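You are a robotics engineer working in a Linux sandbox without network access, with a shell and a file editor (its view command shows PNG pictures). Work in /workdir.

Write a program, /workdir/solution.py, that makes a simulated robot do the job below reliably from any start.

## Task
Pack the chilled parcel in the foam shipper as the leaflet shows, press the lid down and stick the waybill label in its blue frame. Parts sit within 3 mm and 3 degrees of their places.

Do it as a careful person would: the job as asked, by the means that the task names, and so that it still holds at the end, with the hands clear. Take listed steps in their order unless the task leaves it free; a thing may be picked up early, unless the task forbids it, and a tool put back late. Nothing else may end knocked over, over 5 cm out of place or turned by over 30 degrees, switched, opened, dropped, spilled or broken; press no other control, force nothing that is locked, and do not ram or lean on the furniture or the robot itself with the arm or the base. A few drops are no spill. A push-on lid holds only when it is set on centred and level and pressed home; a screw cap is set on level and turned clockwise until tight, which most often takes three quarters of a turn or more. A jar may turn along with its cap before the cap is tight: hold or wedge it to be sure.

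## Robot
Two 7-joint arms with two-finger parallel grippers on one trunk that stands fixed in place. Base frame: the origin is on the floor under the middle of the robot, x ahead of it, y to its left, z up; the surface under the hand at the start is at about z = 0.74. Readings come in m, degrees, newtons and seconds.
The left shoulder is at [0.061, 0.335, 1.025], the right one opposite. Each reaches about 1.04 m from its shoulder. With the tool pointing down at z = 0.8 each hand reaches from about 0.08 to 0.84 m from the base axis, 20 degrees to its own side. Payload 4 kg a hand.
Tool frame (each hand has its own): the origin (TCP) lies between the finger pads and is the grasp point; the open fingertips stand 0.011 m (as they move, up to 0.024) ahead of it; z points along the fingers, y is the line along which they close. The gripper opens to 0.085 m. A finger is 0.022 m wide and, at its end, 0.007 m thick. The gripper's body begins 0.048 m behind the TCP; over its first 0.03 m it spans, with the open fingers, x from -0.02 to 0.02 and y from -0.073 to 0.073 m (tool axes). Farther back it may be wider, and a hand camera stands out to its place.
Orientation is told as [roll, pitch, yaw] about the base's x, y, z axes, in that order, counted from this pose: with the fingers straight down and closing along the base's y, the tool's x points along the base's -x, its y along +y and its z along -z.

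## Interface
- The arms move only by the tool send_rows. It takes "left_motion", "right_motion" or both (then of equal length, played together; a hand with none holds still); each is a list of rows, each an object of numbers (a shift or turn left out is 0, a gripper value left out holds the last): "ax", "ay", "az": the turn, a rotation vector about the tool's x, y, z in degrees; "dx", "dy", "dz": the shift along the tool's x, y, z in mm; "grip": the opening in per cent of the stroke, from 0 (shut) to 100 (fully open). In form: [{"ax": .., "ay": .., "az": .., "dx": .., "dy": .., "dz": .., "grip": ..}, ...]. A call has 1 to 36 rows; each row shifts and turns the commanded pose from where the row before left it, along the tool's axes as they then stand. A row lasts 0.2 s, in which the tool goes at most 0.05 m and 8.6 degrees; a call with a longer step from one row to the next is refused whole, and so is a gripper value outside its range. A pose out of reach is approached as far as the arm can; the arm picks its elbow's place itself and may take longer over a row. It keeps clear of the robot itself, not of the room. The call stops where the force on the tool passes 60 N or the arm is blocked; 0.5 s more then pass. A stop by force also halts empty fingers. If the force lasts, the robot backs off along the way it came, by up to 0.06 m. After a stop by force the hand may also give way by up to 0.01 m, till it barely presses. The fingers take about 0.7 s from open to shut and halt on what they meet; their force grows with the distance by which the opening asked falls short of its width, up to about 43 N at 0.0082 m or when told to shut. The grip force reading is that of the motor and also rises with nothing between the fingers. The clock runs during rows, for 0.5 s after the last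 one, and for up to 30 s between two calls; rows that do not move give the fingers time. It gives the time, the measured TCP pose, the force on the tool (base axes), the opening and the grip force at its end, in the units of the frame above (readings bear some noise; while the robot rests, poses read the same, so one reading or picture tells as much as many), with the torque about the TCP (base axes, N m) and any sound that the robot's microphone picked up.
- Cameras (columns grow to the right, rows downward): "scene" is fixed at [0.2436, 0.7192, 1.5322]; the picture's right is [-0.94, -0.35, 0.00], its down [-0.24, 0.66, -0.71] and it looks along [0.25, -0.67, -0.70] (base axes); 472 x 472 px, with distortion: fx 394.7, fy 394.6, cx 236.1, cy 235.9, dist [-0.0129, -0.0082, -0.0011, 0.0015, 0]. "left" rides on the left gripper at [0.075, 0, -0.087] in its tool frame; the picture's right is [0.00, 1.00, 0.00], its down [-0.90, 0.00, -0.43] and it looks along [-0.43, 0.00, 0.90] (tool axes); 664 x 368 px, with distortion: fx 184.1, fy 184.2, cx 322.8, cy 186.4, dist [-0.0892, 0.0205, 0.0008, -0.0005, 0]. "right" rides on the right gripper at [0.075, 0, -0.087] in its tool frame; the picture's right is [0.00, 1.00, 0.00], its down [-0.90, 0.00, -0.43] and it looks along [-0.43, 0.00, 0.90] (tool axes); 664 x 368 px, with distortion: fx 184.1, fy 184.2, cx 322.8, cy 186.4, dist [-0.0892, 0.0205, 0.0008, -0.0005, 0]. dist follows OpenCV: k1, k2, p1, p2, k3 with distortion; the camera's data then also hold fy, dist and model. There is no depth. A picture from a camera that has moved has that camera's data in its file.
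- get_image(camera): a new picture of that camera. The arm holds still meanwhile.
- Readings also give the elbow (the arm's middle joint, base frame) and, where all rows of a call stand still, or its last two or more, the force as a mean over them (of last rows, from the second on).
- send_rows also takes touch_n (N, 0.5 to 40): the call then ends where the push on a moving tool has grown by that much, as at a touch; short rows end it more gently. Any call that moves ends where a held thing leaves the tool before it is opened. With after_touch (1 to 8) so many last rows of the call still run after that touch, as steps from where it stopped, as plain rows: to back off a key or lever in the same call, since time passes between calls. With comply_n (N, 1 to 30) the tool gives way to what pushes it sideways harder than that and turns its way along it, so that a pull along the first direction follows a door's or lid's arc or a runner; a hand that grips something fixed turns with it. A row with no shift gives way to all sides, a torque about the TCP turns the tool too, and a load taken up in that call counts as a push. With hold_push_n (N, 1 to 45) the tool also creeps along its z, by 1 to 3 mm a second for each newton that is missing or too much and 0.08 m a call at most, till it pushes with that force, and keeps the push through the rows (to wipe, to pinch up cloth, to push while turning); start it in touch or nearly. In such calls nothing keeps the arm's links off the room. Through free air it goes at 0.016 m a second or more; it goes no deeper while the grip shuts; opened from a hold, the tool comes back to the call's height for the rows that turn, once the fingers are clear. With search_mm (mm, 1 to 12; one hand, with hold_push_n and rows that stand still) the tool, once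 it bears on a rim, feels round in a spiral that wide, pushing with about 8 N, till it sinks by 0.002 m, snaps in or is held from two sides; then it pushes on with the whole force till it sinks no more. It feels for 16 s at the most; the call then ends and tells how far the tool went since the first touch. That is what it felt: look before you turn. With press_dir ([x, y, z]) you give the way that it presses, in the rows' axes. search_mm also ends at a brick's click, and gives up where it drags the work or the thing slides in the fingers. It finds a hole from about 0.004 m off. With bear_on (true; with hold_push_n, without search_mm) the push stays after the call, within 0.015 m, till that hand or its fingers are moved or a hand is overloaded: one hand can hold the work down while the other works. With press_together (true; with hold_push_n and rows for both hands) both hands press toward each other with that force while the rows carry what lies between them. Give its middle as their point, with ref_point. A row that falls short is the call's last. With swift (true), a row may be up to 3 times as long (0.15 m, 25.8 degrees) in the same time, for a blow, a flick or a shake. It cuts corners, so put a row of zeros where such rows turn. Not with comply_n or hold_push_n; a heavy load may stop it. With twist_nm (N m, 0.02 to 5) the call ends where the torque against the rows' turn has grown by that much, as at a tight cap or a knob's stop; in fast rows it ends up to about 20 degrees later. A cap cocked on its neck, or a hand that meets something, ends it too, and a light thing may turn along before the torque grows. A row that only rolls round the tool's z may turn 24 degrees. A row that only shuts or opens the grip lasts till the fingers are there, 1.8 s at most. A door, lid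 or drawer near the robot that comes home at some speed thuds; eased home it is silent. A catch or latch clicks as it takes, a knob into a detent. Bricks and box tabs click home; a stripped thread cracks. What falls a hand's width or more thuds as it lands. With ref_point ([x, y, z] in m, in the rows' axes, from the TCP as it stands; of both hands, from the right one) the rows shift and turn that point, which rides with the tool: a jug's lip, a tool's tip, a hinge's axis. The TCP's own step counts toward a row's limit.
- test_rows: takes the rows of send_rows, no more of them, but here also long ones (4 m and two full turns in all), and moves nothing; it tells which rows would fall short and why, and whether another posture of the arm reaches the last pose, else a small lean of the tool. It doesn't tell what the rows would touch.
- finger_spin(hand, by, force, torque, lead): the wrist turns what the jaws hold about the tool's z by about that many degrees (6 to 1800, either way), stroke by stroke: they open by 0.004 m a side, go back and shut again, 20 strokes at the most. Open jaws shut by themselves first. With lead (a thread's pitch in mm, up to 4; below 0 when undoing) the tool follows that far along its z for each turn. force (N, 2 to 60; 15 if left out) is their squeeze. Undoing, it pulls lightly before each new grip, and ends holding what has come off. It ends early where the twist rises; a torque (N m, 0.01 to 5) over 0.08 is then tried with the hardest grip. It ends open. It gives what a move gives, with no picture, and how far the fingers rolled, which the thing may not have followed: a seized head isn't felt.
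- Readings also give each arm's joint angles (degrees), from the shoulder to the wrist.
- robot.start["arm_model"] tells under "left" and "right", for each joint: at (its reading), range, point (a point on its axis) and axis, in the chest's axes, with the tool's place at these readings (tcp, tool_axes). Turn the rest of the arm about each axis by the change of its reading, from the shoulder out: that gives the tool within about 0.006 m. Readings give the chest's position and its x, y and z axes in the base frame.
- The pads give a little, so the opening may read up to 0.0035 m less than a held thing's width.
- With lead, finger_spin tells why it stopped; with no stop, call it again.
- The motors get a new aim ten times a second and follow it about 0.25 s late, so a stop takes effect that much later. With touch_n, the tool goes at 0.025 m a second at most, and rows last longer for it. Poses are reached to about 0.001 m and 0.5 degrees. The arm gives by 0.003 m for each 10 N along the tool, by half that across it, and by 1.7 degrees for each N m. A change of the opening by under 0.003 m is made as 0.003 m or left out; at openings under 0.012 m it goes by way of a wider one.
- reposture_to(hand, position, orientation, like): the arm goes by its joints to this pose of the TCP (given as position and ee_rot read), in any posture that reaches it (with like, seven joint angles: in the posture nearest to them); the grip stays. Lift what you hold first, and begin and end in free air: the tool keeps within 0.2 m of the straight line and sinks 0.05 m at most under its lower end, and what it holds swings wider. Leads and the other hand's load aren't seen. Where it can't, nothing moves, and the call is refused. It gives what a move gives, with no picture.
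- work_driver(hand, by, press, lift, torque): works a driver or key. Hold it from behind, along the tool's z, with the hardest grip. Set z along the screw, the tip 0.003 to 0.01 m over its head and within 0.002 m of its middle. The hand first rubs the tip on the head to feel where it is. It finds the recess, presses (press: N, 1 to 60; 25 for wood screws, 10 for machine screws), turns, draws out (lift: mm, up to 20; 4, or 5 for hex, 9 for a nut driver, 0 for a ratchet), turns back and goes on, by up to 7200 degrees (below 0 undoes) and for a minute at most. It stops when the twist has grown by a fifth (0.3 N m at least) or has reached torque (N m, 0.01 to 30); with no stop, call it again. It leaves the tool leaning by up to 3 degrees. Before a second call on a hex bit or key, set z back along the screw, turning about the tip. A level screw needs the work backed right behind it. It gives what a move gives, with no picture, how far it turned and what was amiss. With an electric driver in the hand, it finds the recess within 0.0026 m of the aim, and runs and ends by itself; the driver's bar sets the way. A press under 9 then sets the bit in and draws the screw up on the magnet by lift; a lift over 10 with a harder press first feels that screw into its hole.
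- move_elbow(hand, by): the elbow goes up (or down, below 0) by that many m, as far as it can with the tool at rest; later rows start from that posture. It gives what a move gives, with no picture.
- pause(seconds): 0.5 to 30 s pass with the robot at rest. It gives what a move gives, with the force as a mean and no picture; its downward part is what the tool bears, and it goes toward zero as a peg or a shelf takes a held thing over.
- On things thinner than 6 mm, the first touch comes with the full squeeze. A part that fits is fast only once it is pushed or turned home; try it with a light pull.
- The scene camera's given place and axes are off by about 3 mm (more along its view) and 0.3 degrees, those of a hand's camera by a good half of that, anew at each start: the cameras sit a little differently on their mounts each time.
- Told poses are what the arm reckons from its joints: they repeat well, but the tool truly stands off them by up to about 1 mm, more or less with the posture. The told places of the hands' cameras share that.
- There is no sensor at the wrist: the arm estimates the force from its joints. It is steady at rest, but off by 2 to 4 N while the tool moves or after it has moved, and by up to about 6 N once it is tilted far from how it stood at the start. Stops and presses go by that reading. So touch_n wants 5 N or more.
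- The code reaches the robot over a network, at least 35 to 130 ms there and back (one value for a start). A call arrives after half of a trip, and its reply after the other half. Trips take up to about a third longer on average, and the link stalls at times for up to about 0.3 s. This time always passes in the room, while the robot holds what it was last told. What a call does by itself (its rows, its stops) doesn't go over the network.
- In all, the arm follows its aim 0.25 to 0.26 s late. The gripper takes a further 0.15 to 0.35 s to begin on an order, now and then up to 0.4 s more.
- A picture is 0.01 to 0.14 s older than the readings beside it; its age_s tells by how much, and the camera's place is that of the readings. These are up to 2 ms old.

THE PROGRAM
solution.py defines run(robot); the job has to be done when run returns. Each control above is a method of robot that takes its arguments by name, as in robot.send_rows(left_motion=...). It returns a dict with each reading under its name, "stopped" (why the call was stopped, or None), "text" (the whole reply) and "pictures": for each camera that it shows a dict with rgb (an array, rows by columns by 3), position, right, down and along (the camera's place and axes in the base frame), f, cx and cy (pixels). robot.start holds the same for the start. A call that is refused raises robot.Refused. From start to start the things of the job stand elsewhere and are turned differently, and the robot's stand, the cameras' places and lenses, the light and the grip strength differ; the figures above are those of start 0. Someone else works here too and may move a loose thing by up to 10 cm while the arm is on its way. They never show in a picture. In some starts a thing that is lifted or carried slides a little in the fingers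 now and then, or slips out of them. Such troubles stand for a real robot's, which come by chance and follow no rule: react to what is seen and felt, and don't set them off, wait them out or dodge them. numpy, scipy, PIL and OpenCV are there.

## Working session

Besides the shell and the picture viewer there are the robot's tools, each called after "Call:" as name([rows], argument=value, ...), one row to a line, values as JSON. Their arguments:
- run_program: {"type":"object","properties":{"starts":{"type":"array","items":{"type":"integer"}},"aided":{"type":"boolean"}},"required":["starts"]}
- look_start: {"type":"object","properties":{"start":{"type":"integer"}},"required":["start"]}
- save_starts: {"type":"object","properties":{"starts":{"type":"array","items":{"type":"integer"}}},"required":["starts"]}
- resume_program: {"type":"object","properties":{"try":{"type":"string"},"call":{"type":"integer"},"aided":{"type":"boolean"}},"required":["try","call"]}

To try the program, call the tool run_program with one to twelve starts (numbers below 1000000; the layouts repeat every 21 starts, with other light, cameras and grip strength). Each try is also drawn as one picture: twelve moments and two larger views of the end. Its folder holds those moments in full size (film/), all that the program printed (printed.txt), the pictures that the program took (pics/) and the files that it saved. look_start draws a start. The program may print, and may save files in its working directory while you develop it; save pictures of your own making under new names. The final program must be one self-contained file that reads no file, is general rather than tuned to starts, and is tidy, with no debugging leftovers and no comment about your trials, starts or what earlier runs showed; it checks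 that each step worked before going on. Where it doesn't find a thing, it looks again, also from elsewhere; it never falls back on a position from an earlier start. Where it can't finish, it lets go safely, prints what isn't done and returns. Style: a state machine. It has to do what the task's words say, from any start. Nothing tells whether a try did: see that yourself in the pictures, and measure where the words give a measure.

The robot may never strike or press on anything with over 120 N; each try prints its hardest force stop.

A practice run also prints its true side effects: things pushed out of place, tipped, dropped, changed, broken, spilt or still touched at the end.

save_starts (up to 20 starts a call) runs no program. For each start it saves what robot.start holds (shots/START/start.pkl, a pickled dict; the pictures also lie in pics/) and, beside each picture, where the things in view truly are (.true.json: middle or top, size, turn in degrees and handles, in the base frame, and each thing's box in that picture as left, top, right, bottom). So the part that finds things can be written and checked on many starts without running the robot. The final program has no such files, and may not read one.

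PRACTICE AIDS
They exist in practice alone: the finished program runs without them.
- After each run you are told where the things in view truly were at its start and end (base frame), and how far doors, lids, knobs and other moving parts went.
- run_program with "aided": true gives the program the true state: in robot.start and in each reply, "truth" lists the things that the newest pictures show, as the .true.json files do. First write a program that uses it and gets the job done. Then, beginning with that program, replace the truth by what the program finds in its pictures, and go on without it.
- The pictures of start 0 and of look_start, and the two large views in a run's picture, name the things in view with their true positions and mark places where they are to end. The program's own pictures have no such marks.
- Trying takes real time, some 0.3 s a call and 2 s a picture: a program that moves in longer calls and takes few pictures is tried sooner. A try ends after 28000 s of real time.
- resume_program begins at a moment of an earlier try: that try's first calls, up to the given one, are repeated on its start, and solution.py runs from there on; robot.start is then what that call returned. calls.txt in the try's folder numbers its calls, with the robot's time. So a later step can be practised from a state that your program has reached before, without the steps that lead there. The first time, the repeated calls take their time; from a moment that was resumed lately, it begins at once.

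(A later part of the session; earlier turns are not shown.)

```bash
cd /workdir && cat src/p00_head.py src/p05_const.py src/p10_geom.py src/p20_kin.py src/p25_hand.py src/p45_room.py
```

```text
"""Pack the chilled parcel: dividers, bottles, ice bricks, lid and waybill label."""
import contextlib
import copy
import functools
import itertools
import operator

import cv2
import numpy as np
from scipy import ndimage, optimize, spatial
from scipy.spatial.transform import Rotation

UP = np.array([0.0, 0.0, 1.0])
HANDS, SIDES = ("left", "right"), (-1, 1)
first = operator.itemgetter(0)
# Sizes in metres. A thing's origin is the middle of its underside, its x its long level axis.
TABLE = 0.740
SHIPPER_HALF = (0.1365, 0.078)          # outside of the shipper and of the lid
CAVITY_HALF = (0.119, 0.0605)
CROSS_WALL = 0.093                      # the walls between the bottles' bay and the brick pockets
FLOOR, WALL_TOP, LEDGE, LIP, CAPS = 0.015, 0.042, 0.054, 0.063, 0.093
LID_TOP, HANDLE_TOP = 0.0555, 0.074
HANDLE_AT, HANDLE_HALF = 0.101, (0.011, 0.035)
FRAME_HALF, FRAME_LINE = (0.0745, 0.0555), 0.004
LABEL_HALF, LABEL_LEVEL = (0.065, 0.046), 0.0755
RACK_HALF, RACK_TOP, RACK_SLOTS = (0.099, 0.058), 0.005, (-0.026, 0.012, 0.050)
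FULL_OPENING = 0.085
CAMERA_AT = np.array([0.075, 0, -0.087])


# ---------------------------------------------------------------- geometry

def unit(v):
    v = np.asarray(v, float)
    return v / np.linalg.norm(v, axis=-1, keepdims=True)


def turn(axis, degrees):
    """Rotation matrix of a turn about an axis."""
    return Rotation.from_rotvec(unit(axis) * degrees, degrees=True).as_matrix()


def turn_vector(R):
    """Rotation vector of a matrix, in degrees."""
    return Rotation.from_matrix(R).as_rotvec(degrees=True)


def heading(degrees):
    return np.array([np.cos(np.radians(degrees)), np.sin(np.radians(degrees)), 0.0])


def bearing(v):
    return float(np.degrees(np.arctan2(v[1], v[0])))


def wrap(degrees, period=360.0):
    return (degrees + period / 2) % period - period / 2


class Pose:
    """A rigid frame: its origin p and its axes, the columns of R."""

    def __init__(self, p=(0, 0, 0), R=None):
        self.p = np.array(p, float)
        self.R = np.eye(3) if R is None else np.array(R, float)

    @staticmethod
    def flat(x, y, z, yaw):
        return Pose((x, y, z), turn(UP, yaw))

    def __matmul__(self, other):
        return Pose(self.p + self.R @ other.p, self.R @ other.R)

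    def inv(self):
        return Pose(-self.R.T @ self.p, self.R.T)

    def at(self, points):
        """Own coordinates to outer ones."""
        return np.asarray(points, float) @ self.R.T + self.p

    def local(self, points):
        """Outer coordinates to own ones."""
        return (np.asarray(points, float) - self.p) @ self.R

    def moved(self, shift):
        return Pose(self.p + shift, self.R)

    def raised(self, height):
        return self.moved(UP * height)

    def at_height(self, z):
        return self.raised(z - self.p[2])

    def nudged(self, step):
        """Shifted by step[:3] and turned by step[3:] (radians) about its origin, in outer axes."""
        return Pose(self.p + step[:3], Rotation.from_rotvec(step[3:6]).as_matrix() @ self.R)

    def angle_to(self, other):
        return float(np.linalg.norm(turn_vector(self.R.T @ other.R)))

    @property
    def yaw(self):
        return bearing(self.R[:, 0])

    @property
    def tilt(self):
        return float(np.degrees(np.arccos(np.clip(self.R[2, 2], -1, 1))))


def apart(a, b):
    """The level distance between two poses."""
    return float(np.hypot(*(a.p - b.p)[:2]))


def hand_axes(camera_side, pitch=0.0, lean=0.0):
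    """Tool axes: fingers down with the camera toward the bearing camera_side, then swung toward the
    camera's side by pitch (about the closing line) and toward the tool's y by lean."""
    x = heading(camera_side)
    R = np.column_stack([x, np.cross(-UP, x), -UP])
    return R @ turn((0, 1, 0), pitch) @ turn((-1, 0, 0), lean)


# ---------------------------------------------------------------- arm kinematics

def spin_z(a):
    c, s, o = np.cos(a), np.sin(a), np.zeros_like(a)
    return np.stack([c, -s, o, s, c, o, o, o, o + 1], -1).reshape(a.shape + (3, 3))


def spin_y(a):
    c, s, o = np.cos(a), np.sin(a), np.zeros_like(a)
    return np.stack([c, o, s, o, o + 1, o, -s, o, c], -1).reshape(a.shape + (3, 3))


class Kinematics:
    """A shoulder-elbow-wrist model of one arm, taken from the arm model that the robot tells."""

    SWIVELS = np.radians(np.arange(-80.0, 81.0, 8.0))

    def __init__(self, model, chest):
        self.model, self.chest = model, chest
        self.limits = np.array(model["range"], float)
        tool, points, axes = self.forward(np.zeros(7))
        self.shoulder = np.array([points[0][0], points[0][1], points[1][2]])
        self.upper = points[3][2] - points[1][2]
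        self.fore = points[5][2] - points[3][2]
        self.hand = tool.p[2] - points[5][2]
        self.signs = np.sign(axes[:, 1] + axes[:, 2])
        self.flange = tool.R
        self.outward = np.sign(self.shoulder[1])

    def forward(self, q):
        """The tool's pose, and each joint's point and axis, at these joint angles."""
        m, link, points, axes = self.model, self.chest, [], []
        for point, axis, zero, angle in zip(m["point"], m["axis"], m["at"], q):
            points.append(link.at(point))
            axes.append(link.R @ unit(axis))
            R = turn(axis, angle - zero)
            link = link @ Pose(np.array(point) - R @ point, R)
        return link @ Pose(m["tcp"], np.array(m["tool_axes"]).T), np.array(points), np.array(axes)

    def wrist(self, pose):
        """Where the wrist is for a tool pose, counted from the shoulder."""
        return pose.p - self.hand * pose.R[:, 2] - self.shoulder

    def nearest(self, height):
        """The least level distance of the wrist at this height at which the upper arm still leans forward."""
        elbow = self.upper * heading(82)
        return elbow[0] + np.sqrt(max(self.fore ** 2 - (elbow[1] - height) ** 2, 0))

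    def posture(self, pose, longest=0.722):
        """The easiest joint angles for a pose and their cost, or (None, inf) if it is out of reach."""
        wrist = self.wrist(pose)
        d = np.linalg.norm(wrist)
        if not 0.275 < d < longest:
            return None, np.inf
        n = wrist / d
        top = unit(UP - n * n[2])
        side = np.cross(top, n) * self.outward
        along = (d * d + self.upper ** 2 - self.fore ** 2) / (2 * d)
        swivel = self.SWIVELS[:, None]
        elbow = n * along + np.sqrt(self.upper ** 2 - along ** 2) * (top * np.cos(swivel) + side * np.sin(swivel))
        a1, a2 = np.arctan2(elbow[:, 1], elbow[:, 0]), np.arccos(elbow[:, 2] / self.upper)
        R = spin_z(a1) @ spin_y(a2)
        fore = np.einsum("nji,nj->ni", R, (wrist - elbow) / self.fore)
        a3, a4 = np.arctan2(fore[:, 1], fore[:, 0]), np.arccos(np.clip(fore[:, 2], -1, 1))
        W = (R @ spin_z(a3) @ spin_y(a4)).transpose(0, 2, 1) @ pose.R @ self.flange.T
        a5, a6 = np.arctan2(W[:, 1, 2], W[:, 0, 2]), np.arccos(np.clip(W[:, 2, 2], -1, 1))
        a7 = np.arctan2(W[:, 2, 1], -W[:, 2, 0])
        both = [(a1, a2, a3, a4, a5, a6, a7), (a1, a2, a3, a4, a5 + np.pi, -a6, a7 + np.pi)]
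        q = wrap(np.degrees(np.vstack([np.stack(a, 1) for a in both]))) * self.signs
        room = np.minimum(q - self.limits[:, 0], self.limits[:, 1] - q)
        cost = (np.tile((np.degrees(self.SWIVELS) - 12) / 40, 2) ** 2 + (q[:, 4] / 100) ** 4 + (q[:, 6] / 140) ** 4
                + (np.clip(20 - np.abs(q[:, 5]), 0, None) / 20) ** 2
                + (np.clip(20 - room, 0, None) ** 2).sum(1) / 150 + (max(d - 0.68, 0) / 0.03) ** 2
                + (max(self.nearest(wrist[2]) - np.hypot(*wrist[:2]), 0) / 0.01) ** 2)
        cost[room.min(1) < 5] = np.inf
        best = int(np.argmin(cost))
        return (q[best], float(cost[best])) if np.isfinite(cost[best]) else (None, np.inf)


# ---------------------------------------------------------------- the hand's shape

def box_corners(x, y, z):
    return np.array([(a, b, c) for a in x for b in y for c in z], float)


def circle(radius, z, count=28):
    return np.array([radius * heading(360 * (k + 0.5) / count) + z * UP for k in range(count)])


def tip_ahead(opening):
    """How far the fingertips stand ahead of the TCP: they swing forward as they shut."""
    return np.sqrt(0.05715 ** 2 - (opening / 2 - 0.005) ** 2) - 0.0325


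def fingertips(spot, axes):
    """The tool's pose at which the shut fingertips, pitched or not, just touch a level face at this spot."""
    return Pose(spot - tip_ahead(0) * axes[:, 2] + 0.011 * np.sign(round(axes[2, 0], 2)) * axes[:, 0], axes)


def finger_sections(opening):
    """Cross sections of one finger from its tip back to the palm, each as four corners in tool axes."""
    y, tip = opening / 2, tip_ahead(opening)
    rows = [(tip, y, y + 0.007, 0.011), (tip - 0.019, y, y + 0.010, 0.011), (tip - 0.036, y, y + 0.016, 0.014),
            (tip - 0.050, 0.6 * y, y + 0.030, 0.020), (-0.062, 0.0, 0.054 + 0.45 * y, 0.020),
            (-0.085, 0.0, 0.054 + 0.45 * y, 0.020)]
    return [box_corners((-x, x), (inner, outer), (z,)) for z, inner, outer, x in rows]


@functools.lru_cache(maxsize=None)
def hand_points(opening):
    """Points over the fingers, palm, wrist and camera in tool axes, for checking the room around them."""
    s = finger_sections(opening)
    finger = np.vstack([a + (b - a) * t for a, b in zip(s, s[1:]) for t in (0, 0.33, 0.67)] + s[-1:])
    finger = np.vstack([finger, finger * [0, 1, 1]])
    return np.vstack([finger, finger * [1, -1, 1]]
                     + [circle(r, -z, 12) for z, r in ((0.085, 0.038), (0.12, 0.044), (0.17, 0.047),
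                                                       (0.22, 0.047), (0.27, 0.047), (0.32, 0.05))]
                     + [box_corners((0.058,), (-0.02, 0.02), (-0.092,)),
                        box_corners((0.092,), (-0.02, 0.02), (-0.076,)),
                        box_corners((0.106,), (-0.02, 0.02), (-0.105,)),
                        box_corners((0.085,), (-0.046, 0, 0.046), (-0.150, -0.185)),
                        box_corners((-0.062,), (-0.025, 0.025), (-0.090, -0.135))])


# ---------------------------------------------------------------- the room

class Thing:
    """A thing of the job where it was last seen; `place` is its place in the shipper once it is packed.
    It is `fallen` if it doesn't stand on the table or in the rack."""

    def __init__(self, kind, pose):
        self.kind, self.pose, self.place, self.fallen = kind, pose, None, False

    def corners(self):
        return self.pose.at(self.kind.corners)

    def middle(self):
        return self.pose.at(UP * self.kind.height / 2)

    def likeliest(self, pose):
        """Of the poses in which the thing looks the same, the one that is turned least from its last."""
        spin = pose.yaw - self.pose.yaw
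        return pose @ Pose.flat(0, 0, 0, wrap(spin, self.kind.period) - spin) if self.kind.period else pose


# The fixed furniture, in the axes of the divider rack, whose y faces the robot.
LEAFLET = Body((0.215, 0.05), 0, 0.31, (0, -0.05))
LEAFLET_FOOT = Pose((0, -0.064, 0), turn((1, 0, 0), 30))
NEXT_LEAFLET_AT = -0.755
NEXT_STATIONS = [Body((0.205, 0.1125), 0, 0.092, (-0.655, 0.1425)), Body((0.2, 0.3), 0, 0.07, (0.79, 0.1))]
BACK_WALL = Body((1.0, 0.1), 0, 1.0, (0, -0.35))
TABLE_TOP = Body((2.0, 2.0), TABLE - 0.1, TABLE)
TRUNK = Body((0.13, 0.42), 0, 1.15)
DISPENSER = Body((0.060, 0.059), -LABEL_LEVEL, 0, (0.019, 0))


class Room:
    """What stands on the table."""

    def __init__(self):
        self.things, self.dispenser = [], None
        self.furniture = [(Pose(), [TABLE_TOP, TRUNK])]

    def furnish(self, rack, views):
        """Notes the rack and the furniture round it. The views tell where along the wall the leaflet leans."""
        foot, xs = rack @ LEAFLET_FOOT, np.arange(-0.4, 0.5, 0.005)
        points = foot.at([[(x, 0, z) for z in (0.04, 0.06, 0.08, 0.1, 0.12)] for x in xs])
        votes = sum(view.sample(view.clear * (view.plane("is cream") - 0.4), view.project(points)) for view in views)
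        leaflet_at = xs[np.argmax(np.convolve(votes.sum(1), np.ones(85), "same"))]
        self.things.append(Thing(RACK, rack))
        self.furniture += [(foot @ Pose((x, 0, 0)), [LEAFLET]) for x in (leaflet_at, NEXT_LEAFLET_AT)]
        self.furniture.append((rack, NEXT_STATIONS + [BACK_WALL]))

    def all(self, kind):
        return [thing for thing in self.things if thing.kind is kind]

    def one(self, kind):
        return next(iter(self.all(kind)), None)

    def loose(self, kind):
        return [thing for thing in self.all(kind) if not thing.place]

    def at(self, place):
        return next((thing for thing in self.things if thing.place is place), None)

    def in_shipper(self, pose):
        return bool((np.abs(self.one(SHIPPER).pose.local(pose.p)[:2]) < SHIPPER_HALF).all())

    def move(self, thing, pose):
        """Notes a thing's new pose. What is packed goes along with the shipper."""
        pose = thing.likeliest(pose)
        if thing.kind is SHIPPER:
            for packed in self.things:
                if packed.place:
                    packed.pose = pose @ thing.pose.inv() @ packed.pose
        thing.pose = pose

    def obstacles(self, without=None):
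        found = self.furniture + [(t.pose, t.kind.bodies) for t in self.things if t is not without]
        return found + [(self.dispenser, [DISPENSER])] if self.dispenser else found

    def gaps(self, points, without=None, heed=0.04):
        """The distances of these points from each obstacle that lies within `heed` of them."""
        gaps = [heed]
        for pose, bodies in self.obstacles(without):
            local = pose.local(points)
            low, high = local.min(0) - heed, local.max(0) + heed
            gaps += [body.distance(local).min() for body in bodies
                     if (body.centre + body.half > low).all() and (body.centre - body.half < high).all()]
        return np.array(gaps)

    def highest(self, without=None):
        return max([TABLE + 0.095] + [thing.corners()[:, 2].max() for thing in self.things if thing is not without])
```

```bash
cd /workdir && cat src/p50_arm.py src/p68_find.py dev/d_log.py mk.sh lg.sh
```

```text
# ---------------------------------------------------------------- the arms

DOWN = np.diag([-1.0, 1.0, -1.0])
HEADROOM = 0.02                         # between what is carried and the highest thing on the table


class Setback(Exception):
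    """A step that didn't work out."""


def between(a, b, step, twist=0.0):
    """Poses along the straight way from a to b, at most `step` apart, turning by `twist` about the vertical."""
    rest = turn_vector(a.R.T @ turn(UP, -twist) @ b.R)
    count = int(np.ceil(max(np.linalg.norm(b.p - a.p) / step, (abs(twist) + np.linalg.norm(rest)) / 8, 1)))
    return [Pose(a.p + (b.p - a.p) * t,
                 turn(UP, twist * t) @ a.R @ Rotation.from_rotvec(rest * t, degrees=True).as_matrix())
            for t in np.arange(1, count + 1) / count]


def rows(path):
    """The rows that lead from each pose to the next."""
    return [dict(zip(("dx", "dy", "dz", "ax", "ay", "az"), np.r_[1000 * a.local(b.p), turn_vector(a.R.T @ b.R)].tolist()))
            for a, b in zip(path, path[1:])]


class Link:
    """The robot's controls, and the newest readings."""

    def __init__(self, robot):
        self.robot, self.readings = robot, dict(robot.start)

    def call(self, control, **arguments):
        try:
            reply = getattr(self.robot, control)(**arguments)
        except self.robot.Refused as refusal:
            raise Setback(f"{control} was refused: {refusal}") from refusal
        self.readings.update(reply)
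        return reply


class Arm:
    """One arm with its camera. `aim` is the pose that it was last sent to, `load` the plan whose thing it holds."""

    def __init__(self, link, hand):
        self.link, self.hand = link, hand
        chest = Pose(link.readings["chest position"], np.array(link.readings["chest axes"]).T)
        self.kinematics = Kinematics(link.readings["arm_model"][hand], chest)
        self.aim, self.load = self.pose, None
        self.mount, self.gain, self.calibrated = Pose(), 1.0, False
        self.rest = Pose((0.42, 0.45 * self.kinematics.outward, 1.02), hand_axes(0))

    def reading(self, name):
        return self.link.readings[f"{self.hand}_{name}"]

    @property
    def pose(self):
        turned = Rotation.from_euler("xyz", self.reading("ee_rot"), degrees=True).as_matrix()
        return Pose(self.reading("position"), turned @ DOWN)

    @property
    def width(self):
        return self.reading("gripper_width")

    def is_at(self, pose, distance, angle):
        return np.linalg.norm(self.pose.p - pose.p) < distance and self.pose.angle_to(pose) < angle

    def follow(self, path, opening=None, **options):
        """Goes along the poses, one a row. Tells whether the hand came to the last one."""
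        path = [self.aim] + path + path[-1:]
        motion = rows(path)
        if opening is not None:
            motion[0]["grip"] = 100 * opening / FULL_OPENING
        for done in range(0, len(motion), 36):
            part = motion[done:done + 36]
            reply = self.link.call("send_rows", **{self.hand + "_motion": part}, **options)
            self.aim = path[done + len(part)]
            came = not reply["stopped"] and self.is_at(self.aim, 0.012, 4)
            if not came or not self.is_at(self.aim, 0.0022, 1.2):
                self.aim = self.pose
            if not came:
                return False
        return True

    def can_follow(self, path):
        every = len(path) // 30 + 1
        motion = rows([self.aim] + path[every - 1::every] + path[-1:])
        return "fall short" not in self.link.robot.test_rows(**{self.hand + "_motion": motion})["text"]

    def line(self, goal, step=0.03, **options):
        return self.follow(between(self.aim, goal, step), **options)

    def go(self, goal, step=0.03, **options):
        if not self.line(goal, step, **options):
            raise Setback(f"the {self.hand} hand didn't get where it was sent")

    def lift(self, height):
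        self.line(self.within_reach(self.aim.raised(height)))

    def back_off(self, distance, step=0.01):
        self.line(self.aim.moved(-distance * self.aim.R[:, 2]), step)

    def settle(self, goal):
        """Takes out what the hand stands off the goal, and gives the aim at which it stands best."""
        for _ in range(3):
            off = goal.p - self.pose.p
            if np.hypot(*off[:2]) < 0.0008 and abs(off[2]) < 0.0012 and self.pose.angle_to(goal) < 0.6:
                break
            self.line(Pose(self.aim.p + 0.7 * off, goal.R))
        return self.aim

    def grip(self, opening):
        self.link.call("send_rows", **{self.hand + "_motion": [{"grip": 100 * opening / FULL_OPENING}]})

    def let_go(self):
        self.grip(self.load.release)
        self.load = None

    def reposture(self, goal):
        angles, _ = self.kinematics.posture(goal, 0.733)
        if angles is None:
            raise Setback(f"the {self.hand} arm can't reach there")
        orientation = Rotation.from_matrix(goal.R @ DOWN).as_euler("xyz", degrees=True)
        reply = self.link.call("reposture_to", hand=self.hand, position=goal.p.tolist(),
                               orientation=orientation.tolist(), like=angles.tolist())
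        self.aim = goal if self.is_at(goal, 0.0022, 1.2) else self.pose
        if reply["stopped"]:
            raise Setback(f"the {self.hand} arm was stopped")

    def within_reach(self, pose):
        """The pose, shifted level toward the shoulder or away from it as far as the arm demands."""
        wrist = self.kinematics.wrist(pose)
        level = np.hypot(*wrist[:2])
        allowed = np.clip(level, self.kinematics.nearest(wrist[2]), np.sqrt(max(0.727 ** 2 - wrist[2] ** 2, 0)))
        return pose.moved((allowed - level) * unit(wrist * [1, 1, 0]))

    def twist_to(self, goal):
        """The turn about the vertical to the goal that keeps the wrist's last joint within its range."""
        model = self.kinematics
        x, y, z, w = Rotation.from_matrix(goal.R @ self.aim.R.T).as_quat()
        twist = wrap(np.degrees(2 * np.arctan2(z, w)))
        angles, _ = model.posture(self.within_reach(goal), 0.733)
        if angles is None:
            return twist
        swing = wrap(bearing(model.wrist(goal)) - bearing(model.wrist(self.aim)))
        roll = swing + model.signs[6] * (self.reading("joint angles")[6] - angles[6])
        return roll + wrap(twist - roll)

    def route(self, goal, twist, room):
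        """The way across over everything on the table, bent where there is too little room."""
        start, end, routes = self.aloft(self.aim, room), self.aloft(goal, room), []
        for back, up in ((0, 0), (0.05, 0), (0.1, 0), (0.05, 0.05), (0.15, 0.05), (-0.08, 0.05)):
            a, b = (pose.moved(np.array([-back, 0, up])) for pose in (start, end))
            across = [start] + between(start, a, 0.04) + between(a, b, 0.046, twist) + between(b, end, 0.04)
            across = [self.within_reach(self.aloft(pose, room)) for pose in across]
            routes.append((min(room.gaps(pose.at(self.shape()), self.load and self.load.thing).min() for pose in across), across))
            if routes[-1][0] > 0.012:
                break
        return max(routes, key=first)[1]

    def shape(self):
        """Points over the hand and its load, in tool axes."""
        return np.vstack([hand_points(FULL_OPENING)] + ([self.load.outline()] if self.load else []))

    def aloft(self, pose, room, headroom=HEADROOM):
        """The pose, raised till the hand and its load are over everything on the table."""
        level = room.highest(self.load and self.load.thing) + headroom
        return pose.raised(max(0.0, level - pose.at(self.shape())[:, 2].min()))

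    def way(self, goal, room):
        """A path up, across and down to the goal that the arm can follow, or None."""
        near = self.twist_to(goal)
        for twist in (near, near - 360 * np.sign(near))[:1 + (abs(near) > 70)]:
            across = self.route(goal, twist, room)
            corners = [self.aim] + across + [goal]
            path = [pose for a, b in zip(corners, corners[1:]) if np.linalg.norm(a.p - b.p) > 2e-4 or a.angle_to(b) > 0.1
                    for pose in between(a, b, 0.048 if b in across[1:] else 0.03)] or [goal]
            if self.can_follow(path):
                return path
        return None

    def travel(self, goal, room, opening=FULL_OPENING):
        """Goes to the goal over everything on the table. Empty fingers take the given opening on the way."""
        if room.gaps(goal.at(hand_points(opening)), self.load and self.load.thing).min() < -0.005:
            raise Setback(f"there is no room for the {self.hand} hand")
        path = self.way(goal, room)
        if not path:
            self.line(self.within_reach(self.aloft(self.aim, room, 0.07)))
            if self.reading("joint angles")[1] < 0:
                # The shoulder has turned over; it can only turn back where the upper arm stands upright.
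                self.line(self.rest)
                self.reposture(self.rest)
            self.reposture(self.within_reach(self.aloft(goal, room, 0.07)))
            path = between(self.aim, goal, 0.03)
        self.follow(path, None if self.load else opening)
        if self.link.readings["stopped"]:
            raise Setback(f"the {self.hand} arm was stopped on its way")
        if not self.is_at(goal, 0.0022, 1.2):
            self.go(goal)

    def retire(self, room):
        if not self.is_at(self.rest, 0.01, 5):
            self.travel(self.rest, room)

    def press(self, pads, forces, room):
        """Presses straight down with the shut fingertips at each of these poses in turn."""
        self.travel(pads[0].raised(0.03), room, opening=0)
        for pad, force in zip(pads, forces):
            over = pad.at_height(max(self.aim.p[2], pad.p[2] + 0.012))
            self.follow(between(self.aim, over, 0.04) + between(over, pad.raised(0.002), 0.008))
            self.follow([self.aim] * 9, hold_push_n=force, press_dir=(-pad.R[2]).tolist(), bear_on=True)
            firm = self.reading("contact_force")[2] > 0.6 * force and -0.025 < self.pose.p[2] - pad.p[2] < 0.006
            self.line(self.aim.at_height(pad.p[2] + 0.035), 0.015)
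            if not firm:
                raise Setback("the fingers found nothing firm to press")

    def body(self, pose, opening):
        """Points along the arm and over its hand at a pose, each with the radius of what lies round it."""
        hand = pose.at(hand_points(opening))
        angles, _ = self.kinematics.posture(pose, 0.733)
        joints = self.kinematics.forward(self.reading("joint angles") if angles is None else angles)[1]
        links = np.vstack([np.linspace(joints[1], joints[3], 8), np.linspace(joints[3], joints[5], 8)])
        return np.vstack([hand, links]), np.r_[np.zeros(len(hand)), np.full(len(links), 0.05)]

    def crowding(self, pose, opening, others):
        """A cost that grows as the arm at this pose nears the other arm's bodies, and is infinite close by."""
        points, radii = self.body(pose, opening)
        gap = min((spatial.distance.cdist(points, other) - radii[:, None] - thick).min() for other, thick in others)
        return 0.6 / gap if gap > 0.03 else np.inf

    def look(self):
        """A new view, without the fingers."""
        view = View(self.link.robot.get_image(camera=self.hand)["pictures"][self.hand], self.mount, self.gain)
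        view.hide_fingers(self.pose, self.width)
        return view


# ---------------------------------------------------------------- finding things

STOCK = {LID: 1, LABEL: 1, CHILLI: 4, HONEY: 2, BRICK: 4}
DIVIDERS = (LONG_DIVIDER, SHORT_DIVIDER)
BENCH = (0.22, 0.96, -0.68, 0.60)
CROWDED = 0.35                          # the share of its edges that a part still shows among its like


def around(pose, radius):
    return pose.p[0] - radius, pose.p[0] + radius, pose.p[1] - radius, pose.p[1] + radius


def racked(rack, views):
    """Fits of the dividers that stand in a rack at this pose."""
    fits = [(kind, Fit(kind.shape, rack @ Pose((0, slot, RACK_TOP)), views, reaches=(4, 2, 2)))
            for kind, slot in zip((LONG_DIVIDER, SHORT_DIVIDER, SHORT_DIVIDER), RACK_SLOTS)]
    return [(kind, fit) for kind, fit in fits if fit.good(0.3)]


def find_rack(views):
    """The pose of the divider rack, or None."""
    poses = [Fit(RACK.shape, pose, views, reaches=(8, 4, 2, 2)).pose for pose, score in RACK.spot(views, BENCH, 4) if score > 0.55]
    poses = [pose if pose.R[0, 1] < 0 else pose @ Pose.flat(0, 0, 0, 180) for pose in poses]
    return max(poses, key=lambda pose: sum(fit.share for _, fit in racked(pose, views)), default=None)


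def spot_shipper(views):
    """The rough pose of the open shipper, which the lid resembles, or None."""
    lids = [fit.pose for fit in LID.find(views, BENCH) if fit.good(0.5)]
    spots = [pose for pose, score in SHIPPER.spot(views, BENCH, 3)
             if score > 0.35 and not any(apart(pose, lid) < 0.08 for lid in lids)]
    return spots[0] if spots else None


def sight_shipper(room, views, guesses=()):
    """Notes where these views show the shipper, or its lid once that is on: about where it was, or near
    one of the guesses. Tells whether they show it."""
    shipper, lid = room.one(SHIPPER), room.at(LID_PLACE)
    top, fits = lid or shipper, []
    for guess in [top.pose] + [top.likeliest(guess) for guess in guesses]:
        contents = [(guess @ top.pose.inv() @ thing.pose).at(thing.kind.corners) for thing in room.things if thing.place and not lid]
        fits.append(Fit(top.kind.shape, guess, [view.without(contents) for view in views], reaches=(7, 4, 2, 2)))
    fit = max(fits, key=lambda fit: fit.share * fit.good())
    if fit.good(0.72):
        room.move(shipper, fit.pose @ top.pose.inv() @ shipper.pose)
    return fit.good(0.72)


def find_lid(views, last):
    """The pose of the lid, which may lie tilted on other things, near its last pose; or None."""
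    guesses = [last] + [pose for base in (0, 0.03, LEDGE, 0.075) for pose, _ in LID.spot(views, around(last, 0.16), 1, TABLE + base)]
    fits = [Fit(LID.shape, pose @ Pose(R=turn((1, 0, 0), lean)), views, 2 * ANYHOW, reaches=(14, 10, 7, 4, 2, 2))
            for pose in guesses for lean in (0, 12, -12)]
    fit = max(fits, key=lambda fit: fit.share * fit.good())
    return fit.pose if fit.good(0.6) else None


def locate(room, thing, views, radius=0.14):
    """Notes where these views show a loose thing and its like nearby. Tells whether they show the thing."""
    kind = thing.kind
    if kind in DIVIDERS or room.in_shipper(thing.pose):
        fit = Fit(kind.top_shape, thing.pose, views, reaches=(6, 3, 2))
        if fit.good(CROWDED):
            room.move(thing, fit.pose)
        if fit.good(CROWDED) or kind in DIVIDERS:
            return fit.good(CROWDED)
    loose = room.loose(kind)
    fits = [fit for fit in kind.find(views, around(thing.pose, radius), len(loose) + 1, [thing.pose])
            if fit.good() and not room.in_shipper(fit.pose)]
    for other, fit in sorted(itertools.product(loose, fits), key=lambda pair: apart(pair[0].pose, pair[1].pose)):
        if other in loose and fit in fits and apart(other.pose, fit.pose) < (1.5 * radius if other is thing else 0.02):
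            room.move(other, fit.pose)
            loose.remove(other)
            fits.remove(fit)
    return thing not in loose


def stands_packed(thing, view):
    """Tells whether this view shows a packed part in its place."""
    fit = Fit(thing.kind.top_shape, thing.pose, [view], reaches=(6, 3, 2))
    return fit.good(CROWDED) and apart(fit.pose, thing.pose) < 0.004


# ================= development wrapper (not part of the final program) =================
import pickle, time, traceback, os, sys
_LOG = open('log.txt', 'w', buffering=1)
def dlog(*a): print(*a, file=_LOG)
NAMES = {SHIPPER: 'foam shipper', LID: 'foam lid', LABEL: 'waybill label', CHILLI: 'chilli sauce bottle', HONEY: 'honey bottle',
         BRICK: 'ice brick', LONG_DIVIDER: 'long divider', SHORT_DIVIDER: 'short divider'}
def print(*a, **k):
    import builtins
    if k or not str(a[0]).split(':')[0].islower(): builtins.print(*[str(x)[:150] if not k else x for x in a], **k)
def r1(v, k=1000): return np.round(np.array(v) * k, 1).tolist()
class Spy:
    def __init__(s, robot, n0=0):
        s._r, s.Refused, s.start, s.n, s.truth, s.pics, s.state, s.job = robot, robot.Refused, robot.start, n0, robot.start.get('truth'), [], '', None
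        s.first = {}; s.end = Pose()
    def __getattr__(s, name):
        f = getattr(s._r, name)
        def call(**kw):
            forced = False
            if name == 'send_rows' and DROP and s.job and s.job.plan and s.job.plan.arm.load and (s.job.plan.arm.hand + '_motion') in kw:
                key = s.job.plan.arm.hand + '_motion'; k = DROP(s.job, s, kw[key])
                if k is not None:
                    k = min(k, len(kw[key]) - 1); m = [dict(x) for x in kw[key][:k + 3]]; m += [{} for _ in range(k + 9 - len(m))]
                    m[k]['grip'] = min(100, 100 * (s.job.plan.arm.width + 0.006) / 0.085); m[k + 4]['grip'] = 0
                    kw = {key: m}; forced = True; dlog('  FORCED DROP', s.job.plan.thing.kind.name, 'row', k)
            r = f(**kw); s.n += 1
            if forced: r['stopped'] = 'forced'
            if name == 'get_image':
                s.truth = r.get('truth')
                s.pics.append((s.state, kw['camera'], r['pictures'][kw['camera']], {k: v for k, v in s.job.link.readings.items() if k not in ('pictures', 'truth', 'arm_model')}, s.truth, s.n))
                with open('pics.pkl', 'ab') as fh: pickle.dump(s.pics.pop(), fh)
                s.report(kw['camera'])
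            elif name == 'test_rows':
                if 'fall short' in r['text']: dlog('  #%d test' % s.n, r['text'][:230])
            else:
                h = kw.get('hand') or ('left' if 'left_motion' in kw else 'right')
                if h + '_position' in r:
                    extra = [l for l in r['text'].split('\n') if l and not any(l.startswith(k) for k in ('clock', 'left_', 'right_', 'chest', 'left joints', 'right joints'))]
                    dlog('  #%d t%.1f %s %s n%d' % (s.n, r['clock'], name[:5], h[0], len(kw.get(h + '_motion', []))), r[h + '_position'], 'F', r[h + '_contact_force'], 'w', r[h + '_gripper_width'], r[h + '_grasp_force'],
                         'q', np.round(r[h + '_joint angles']).astype(int).tolist(), ' '.join(extra)[:200])
            return r
        return call
    def true(s, thing, near):
        T = [t for t in s.truth or [] if t['name'] == NAMES.get(thing.kind)]
        return min(T, key=lambda t: np.linalg.norm(np.array(t['centre']) - near), default=None)
    def report(s, cam):
        job = s.job; plan = job.plan
        msg = '  #%d pic %s' % (s.n, cam)
        lab = isinstance(plan, LabelPlan)
        if lab: s.end = plan.end; plan = None
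        if s.truth and not plan and job.room.one(LID):
            T = {t['name']: t for t in s.truth}; a, b = T.get('waybill label'), T.get('foam lid')
            if a and b:
                fr = (job.room.one(LID).pose @ s.end).R
                msg += ' | label-lid %s yaw %.1f tilt %s z %s lid tilt %s' % (r1((np.array(a['centre']) - b['centre']) @ fr), wrap(a['yaw'] + 90 - b['yaw'], 180), a['tilt'], a['foot_top_z'], b['tilt'])
            if b: msg += ' | lid true-believed %s' % r1(np.array(b['centre']) - job.room.one(LID).pose.at([0, 0, 0.037]))
        if s.truth and s.state in ('recover', 'seek'): tr(s, NAMES.get(plan.thing.kind) if plan else '')
        if s.truth and plan:
            th = plan.thing; held = bool(plan.arm.load)
            pose = plan.arm.pose @ plan.in_hand if held else th.pose
            mid = pose.at([0, 0, th.kind.height / 2]); t = s.true(th, mid)
            if t:
                frame = plan.arm.pose.R if held else job.room.one(SHIPPER).pose.R if th.place else np.eye(3)
                yaw = wrap(t['yaw'] + (90 if th.kind in (BRICK, LABEL) else 0) - pose.yaw, 180) if th.kind.period else 0
                msg += ' | true-believed %s %s yaw %.1f tilt %s' % ('tool' if held else 'box' if th.place else 'base', r1((np.array(t['centre']) - mid) @ frame), yaw, t['tilt'])
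            sh = job.room.one(SHIPPER); t = s.true(sh, sh.pose.p)
            if t: msg += ' | shipper %s %.1f' % (r1((np.array(t['centre']) - sh.pose.p)[:2]), wrap(t['yaw'] - sh.pose.yaw, 180))
        dlog(msg)
_fit_init = Fit.__init__
def _fit(self, shape, guess, *a, **k):
    _fit_init(self, shape, guess, *a, **k)
    fr = sys._getframe(1)
    if fr.f_code.co_name == '<genexpr>': fr = sys._getframe(2)
    caller = fr.f_code.co_name
    if caller not in ('find', '<listcomp>', 'racked', 'find_rack', 'find_lid') and not (caller == 'note_slide' and self.share < 0.45):
        R = fr.f_locals['tool'].R if caller == 'note_slide' else np.eye(3)
        if caller == 'note_slide': guess = fr.f_locals['held']
        dlog('     fit[%s] share %.2f n%d shift %s turn %.1f' % (caller, self.share, self.seen, r1((self.pose.p - guess.p) @ R), self.pose.angle_to(guess)))
Fit.__init__ = _fit
_match = Print.match
_minimize = optimize.minimize
class optimize:
    @staticmethod
    def minimize(*a, **k):
        r = _minimize(*a, **k); dlog('     match', np.round(r.x, 1).tolist(), round(float(-r.fun), 2)); return r
def _m(self, *a, **k):
    return _match(self, *a, **k)
Print.match = _m
KIND_LIST = [SHIPPER, LID, LABEL, RACK, CHILLI, HONEY, BRICK, LONG_DIVIDER, SHORT_DIVIDER]
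class Pk(pickle.Pickler):
    def persistent_id(s, o):
        if isinstance(o, Kind): return ('kind', o.name)
        if isinstance(o, Place) and o in PACKING: return ('place', PACKING.index(o))
        if o is LABEL_PLACE: return ('labelplace', 0)
        if isinstance(o, View): return ('none', 0)
        if isinstance(o, Link): return ('link', 0)
        if type(o).__name__ in ('Pose', 'Thing', 'Room', 'Arm', 'Kinematics', 'Plan', 'Grasp', 'Place') and False: return None
class Un(pickle.Unpickler):
    def persistent_load(s, p): return [k for k in KIND_LIST if k.name == p[1]][0] if p[0] == 'kind' else PACKING[p[1]] if p[0] == 'place' else LABEL_PLACE if p[0] == 'labelplace' else None if p[0] == 'none' else s.link
    def find_class(s, m, n): return globals()[n] if n in globals() and isinstance(globals()[n], type) else super().find_class(m, n)
def snapshot(job, state, n):
    import types
    mod = sys.modules.setdefault(Pose.__module__, types.ModuleType(Pose.__module__))
    for k, v in globals().items():
        if isinstance(v, type) and v.__module__ == Pose.__module__: setattr(mod, k, v)
    os.makedirs('snap', exist_ok=True)
    with open('snap/%04d_%s.pkl' % (n, state), 'wb') as f:
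        Pk(f).dump({k: v for k, v in job.__dict__.items() if not callable(v)})
RESUME = None; STOP_AT = None; HOOK = None; DROP = None
def run(robot):
    spy = Spy(robot)
    if RESUME:
        spy.n = int(os.path.basename(RESUME[0]).split('_')[0])
        job = Job.__new__(Job); link = Link(spy); u = Un(open(RESUME[0], 'rb')); u.link = link
        job.__dict__.update(dict(views={}, print=None, pressed=set(), surveys=1)); job.__dict__.update(u.load()); job.link = link
        if job.__dict__.get('lid_pressed'): job.pressed.add(LID)
        for a in job.arms: a.calibrated = True; a.__dict__.setdefault('load', None)
        if not hasattr(job.room, 'furniture'):
            rack = job.room.one(RACK).pose
            job.room.furniture = [(Pose(), [TABLE_TOP, TRUNK]), (rack @ LEAFLET_FOOT, [LEAFLET]), (rack, NEXT_STATIONS + [BACK_WALL])]
    else:
        job = Job(spy)
    spy.job = job
    def traced(name):
        f = getattr(Job, name)
        def state():
            spy.state = name; t0 = time.process_time()
            p = job.plan
            dlog('== %s #%d t%.1f %s' % (name, spy.n, job.link.readings.get('clock', 0), ('%s %s pitch %d lean %d depth %d cost %.0f' % (p.thing.kind.name, p.arm.hand, np.degrees(np.arcsin(p.grasp.tool.R[2, 0])), p.grasp.tipped.tilt, p.grasp.depth * 1000, p.cost)) if p and name == 'approach' else ''))
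            if name == 'let_go': dlog('     LETGO', r1((p.arm.pose.p - p.put(job.room).p) @ job.room.one(SHIPPER).pose.R))
            if name in SNAP_STATES: snapshot(job, name, spy.n)
            if STOP_AT and STOP_AT(job, name): return None
            try:
                return f(job)
            except Setback as e:
                dlog('!! setback', e); raise
        state.__name__ = name
        return state
    for name in STATE_NAMES:
        if hasattr(Job, name): setattr(job, name, traced(name))
    try:
        if HOOK: HOOK(job, spy)
        else: job.run(getattr(job, RESUME[1])) if RESUME else job.run()
    except Exception:
        dlog(traceback.format_exc()); print(traceback.format_exc()[-600:])
    dlog('== end t%.1f' % job.link.readings.get('clock', 0))
STATE_NAMES = 'survey take_stock seek choose approach take carry insert set_lid let_go inspect inspect_lid press_lid recover retry show_divider seek_shipper sight_label pinch_label post_watcher lay_label stick_label press_label inspect_label finish'.split()
SNAP_STATES = 'choose recover seek pinch_label post_watcher lay_label stick_label show_divider'.split()
def tr(spy, *names):
    for t in spy.truth or []:
        if t['name'] in names: dlog('     truth', t['name'], t['centre'], 'yaw', t['yaw'], 'tilt', t['tilt'], t['foot_top_z'], t['size'])
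def snap_path(run, n):
    import glob
    return glob.glob('/workdir/runs/%s/snap/%04d_*.pkl' % (run, n))[0]
def relink(job, spy):
    job.link = Link(spy)
    for a in job.arms: a.link = job.link
#!/bin/bash
# development build: mk.sh [extra files]
cd /workdir; cat src/p*.py dev/d_log.py "$@" > solution.py; python3 -m py_compile solution.py
#!/bin/bash
# lg.sh run [from [to]] : compact log
f=$(ls -d /workdir/runs/$1*|head -1)/log.txt
sed 's/ q \[[^]]*\]//; s/ \[0.273, 0.156, 0.0[0-9]*\]//; s/; the commanded pose.*//' $f | cut -c1-${W:-170} | sed -n "${2:-1},${3:-\$}p"
```

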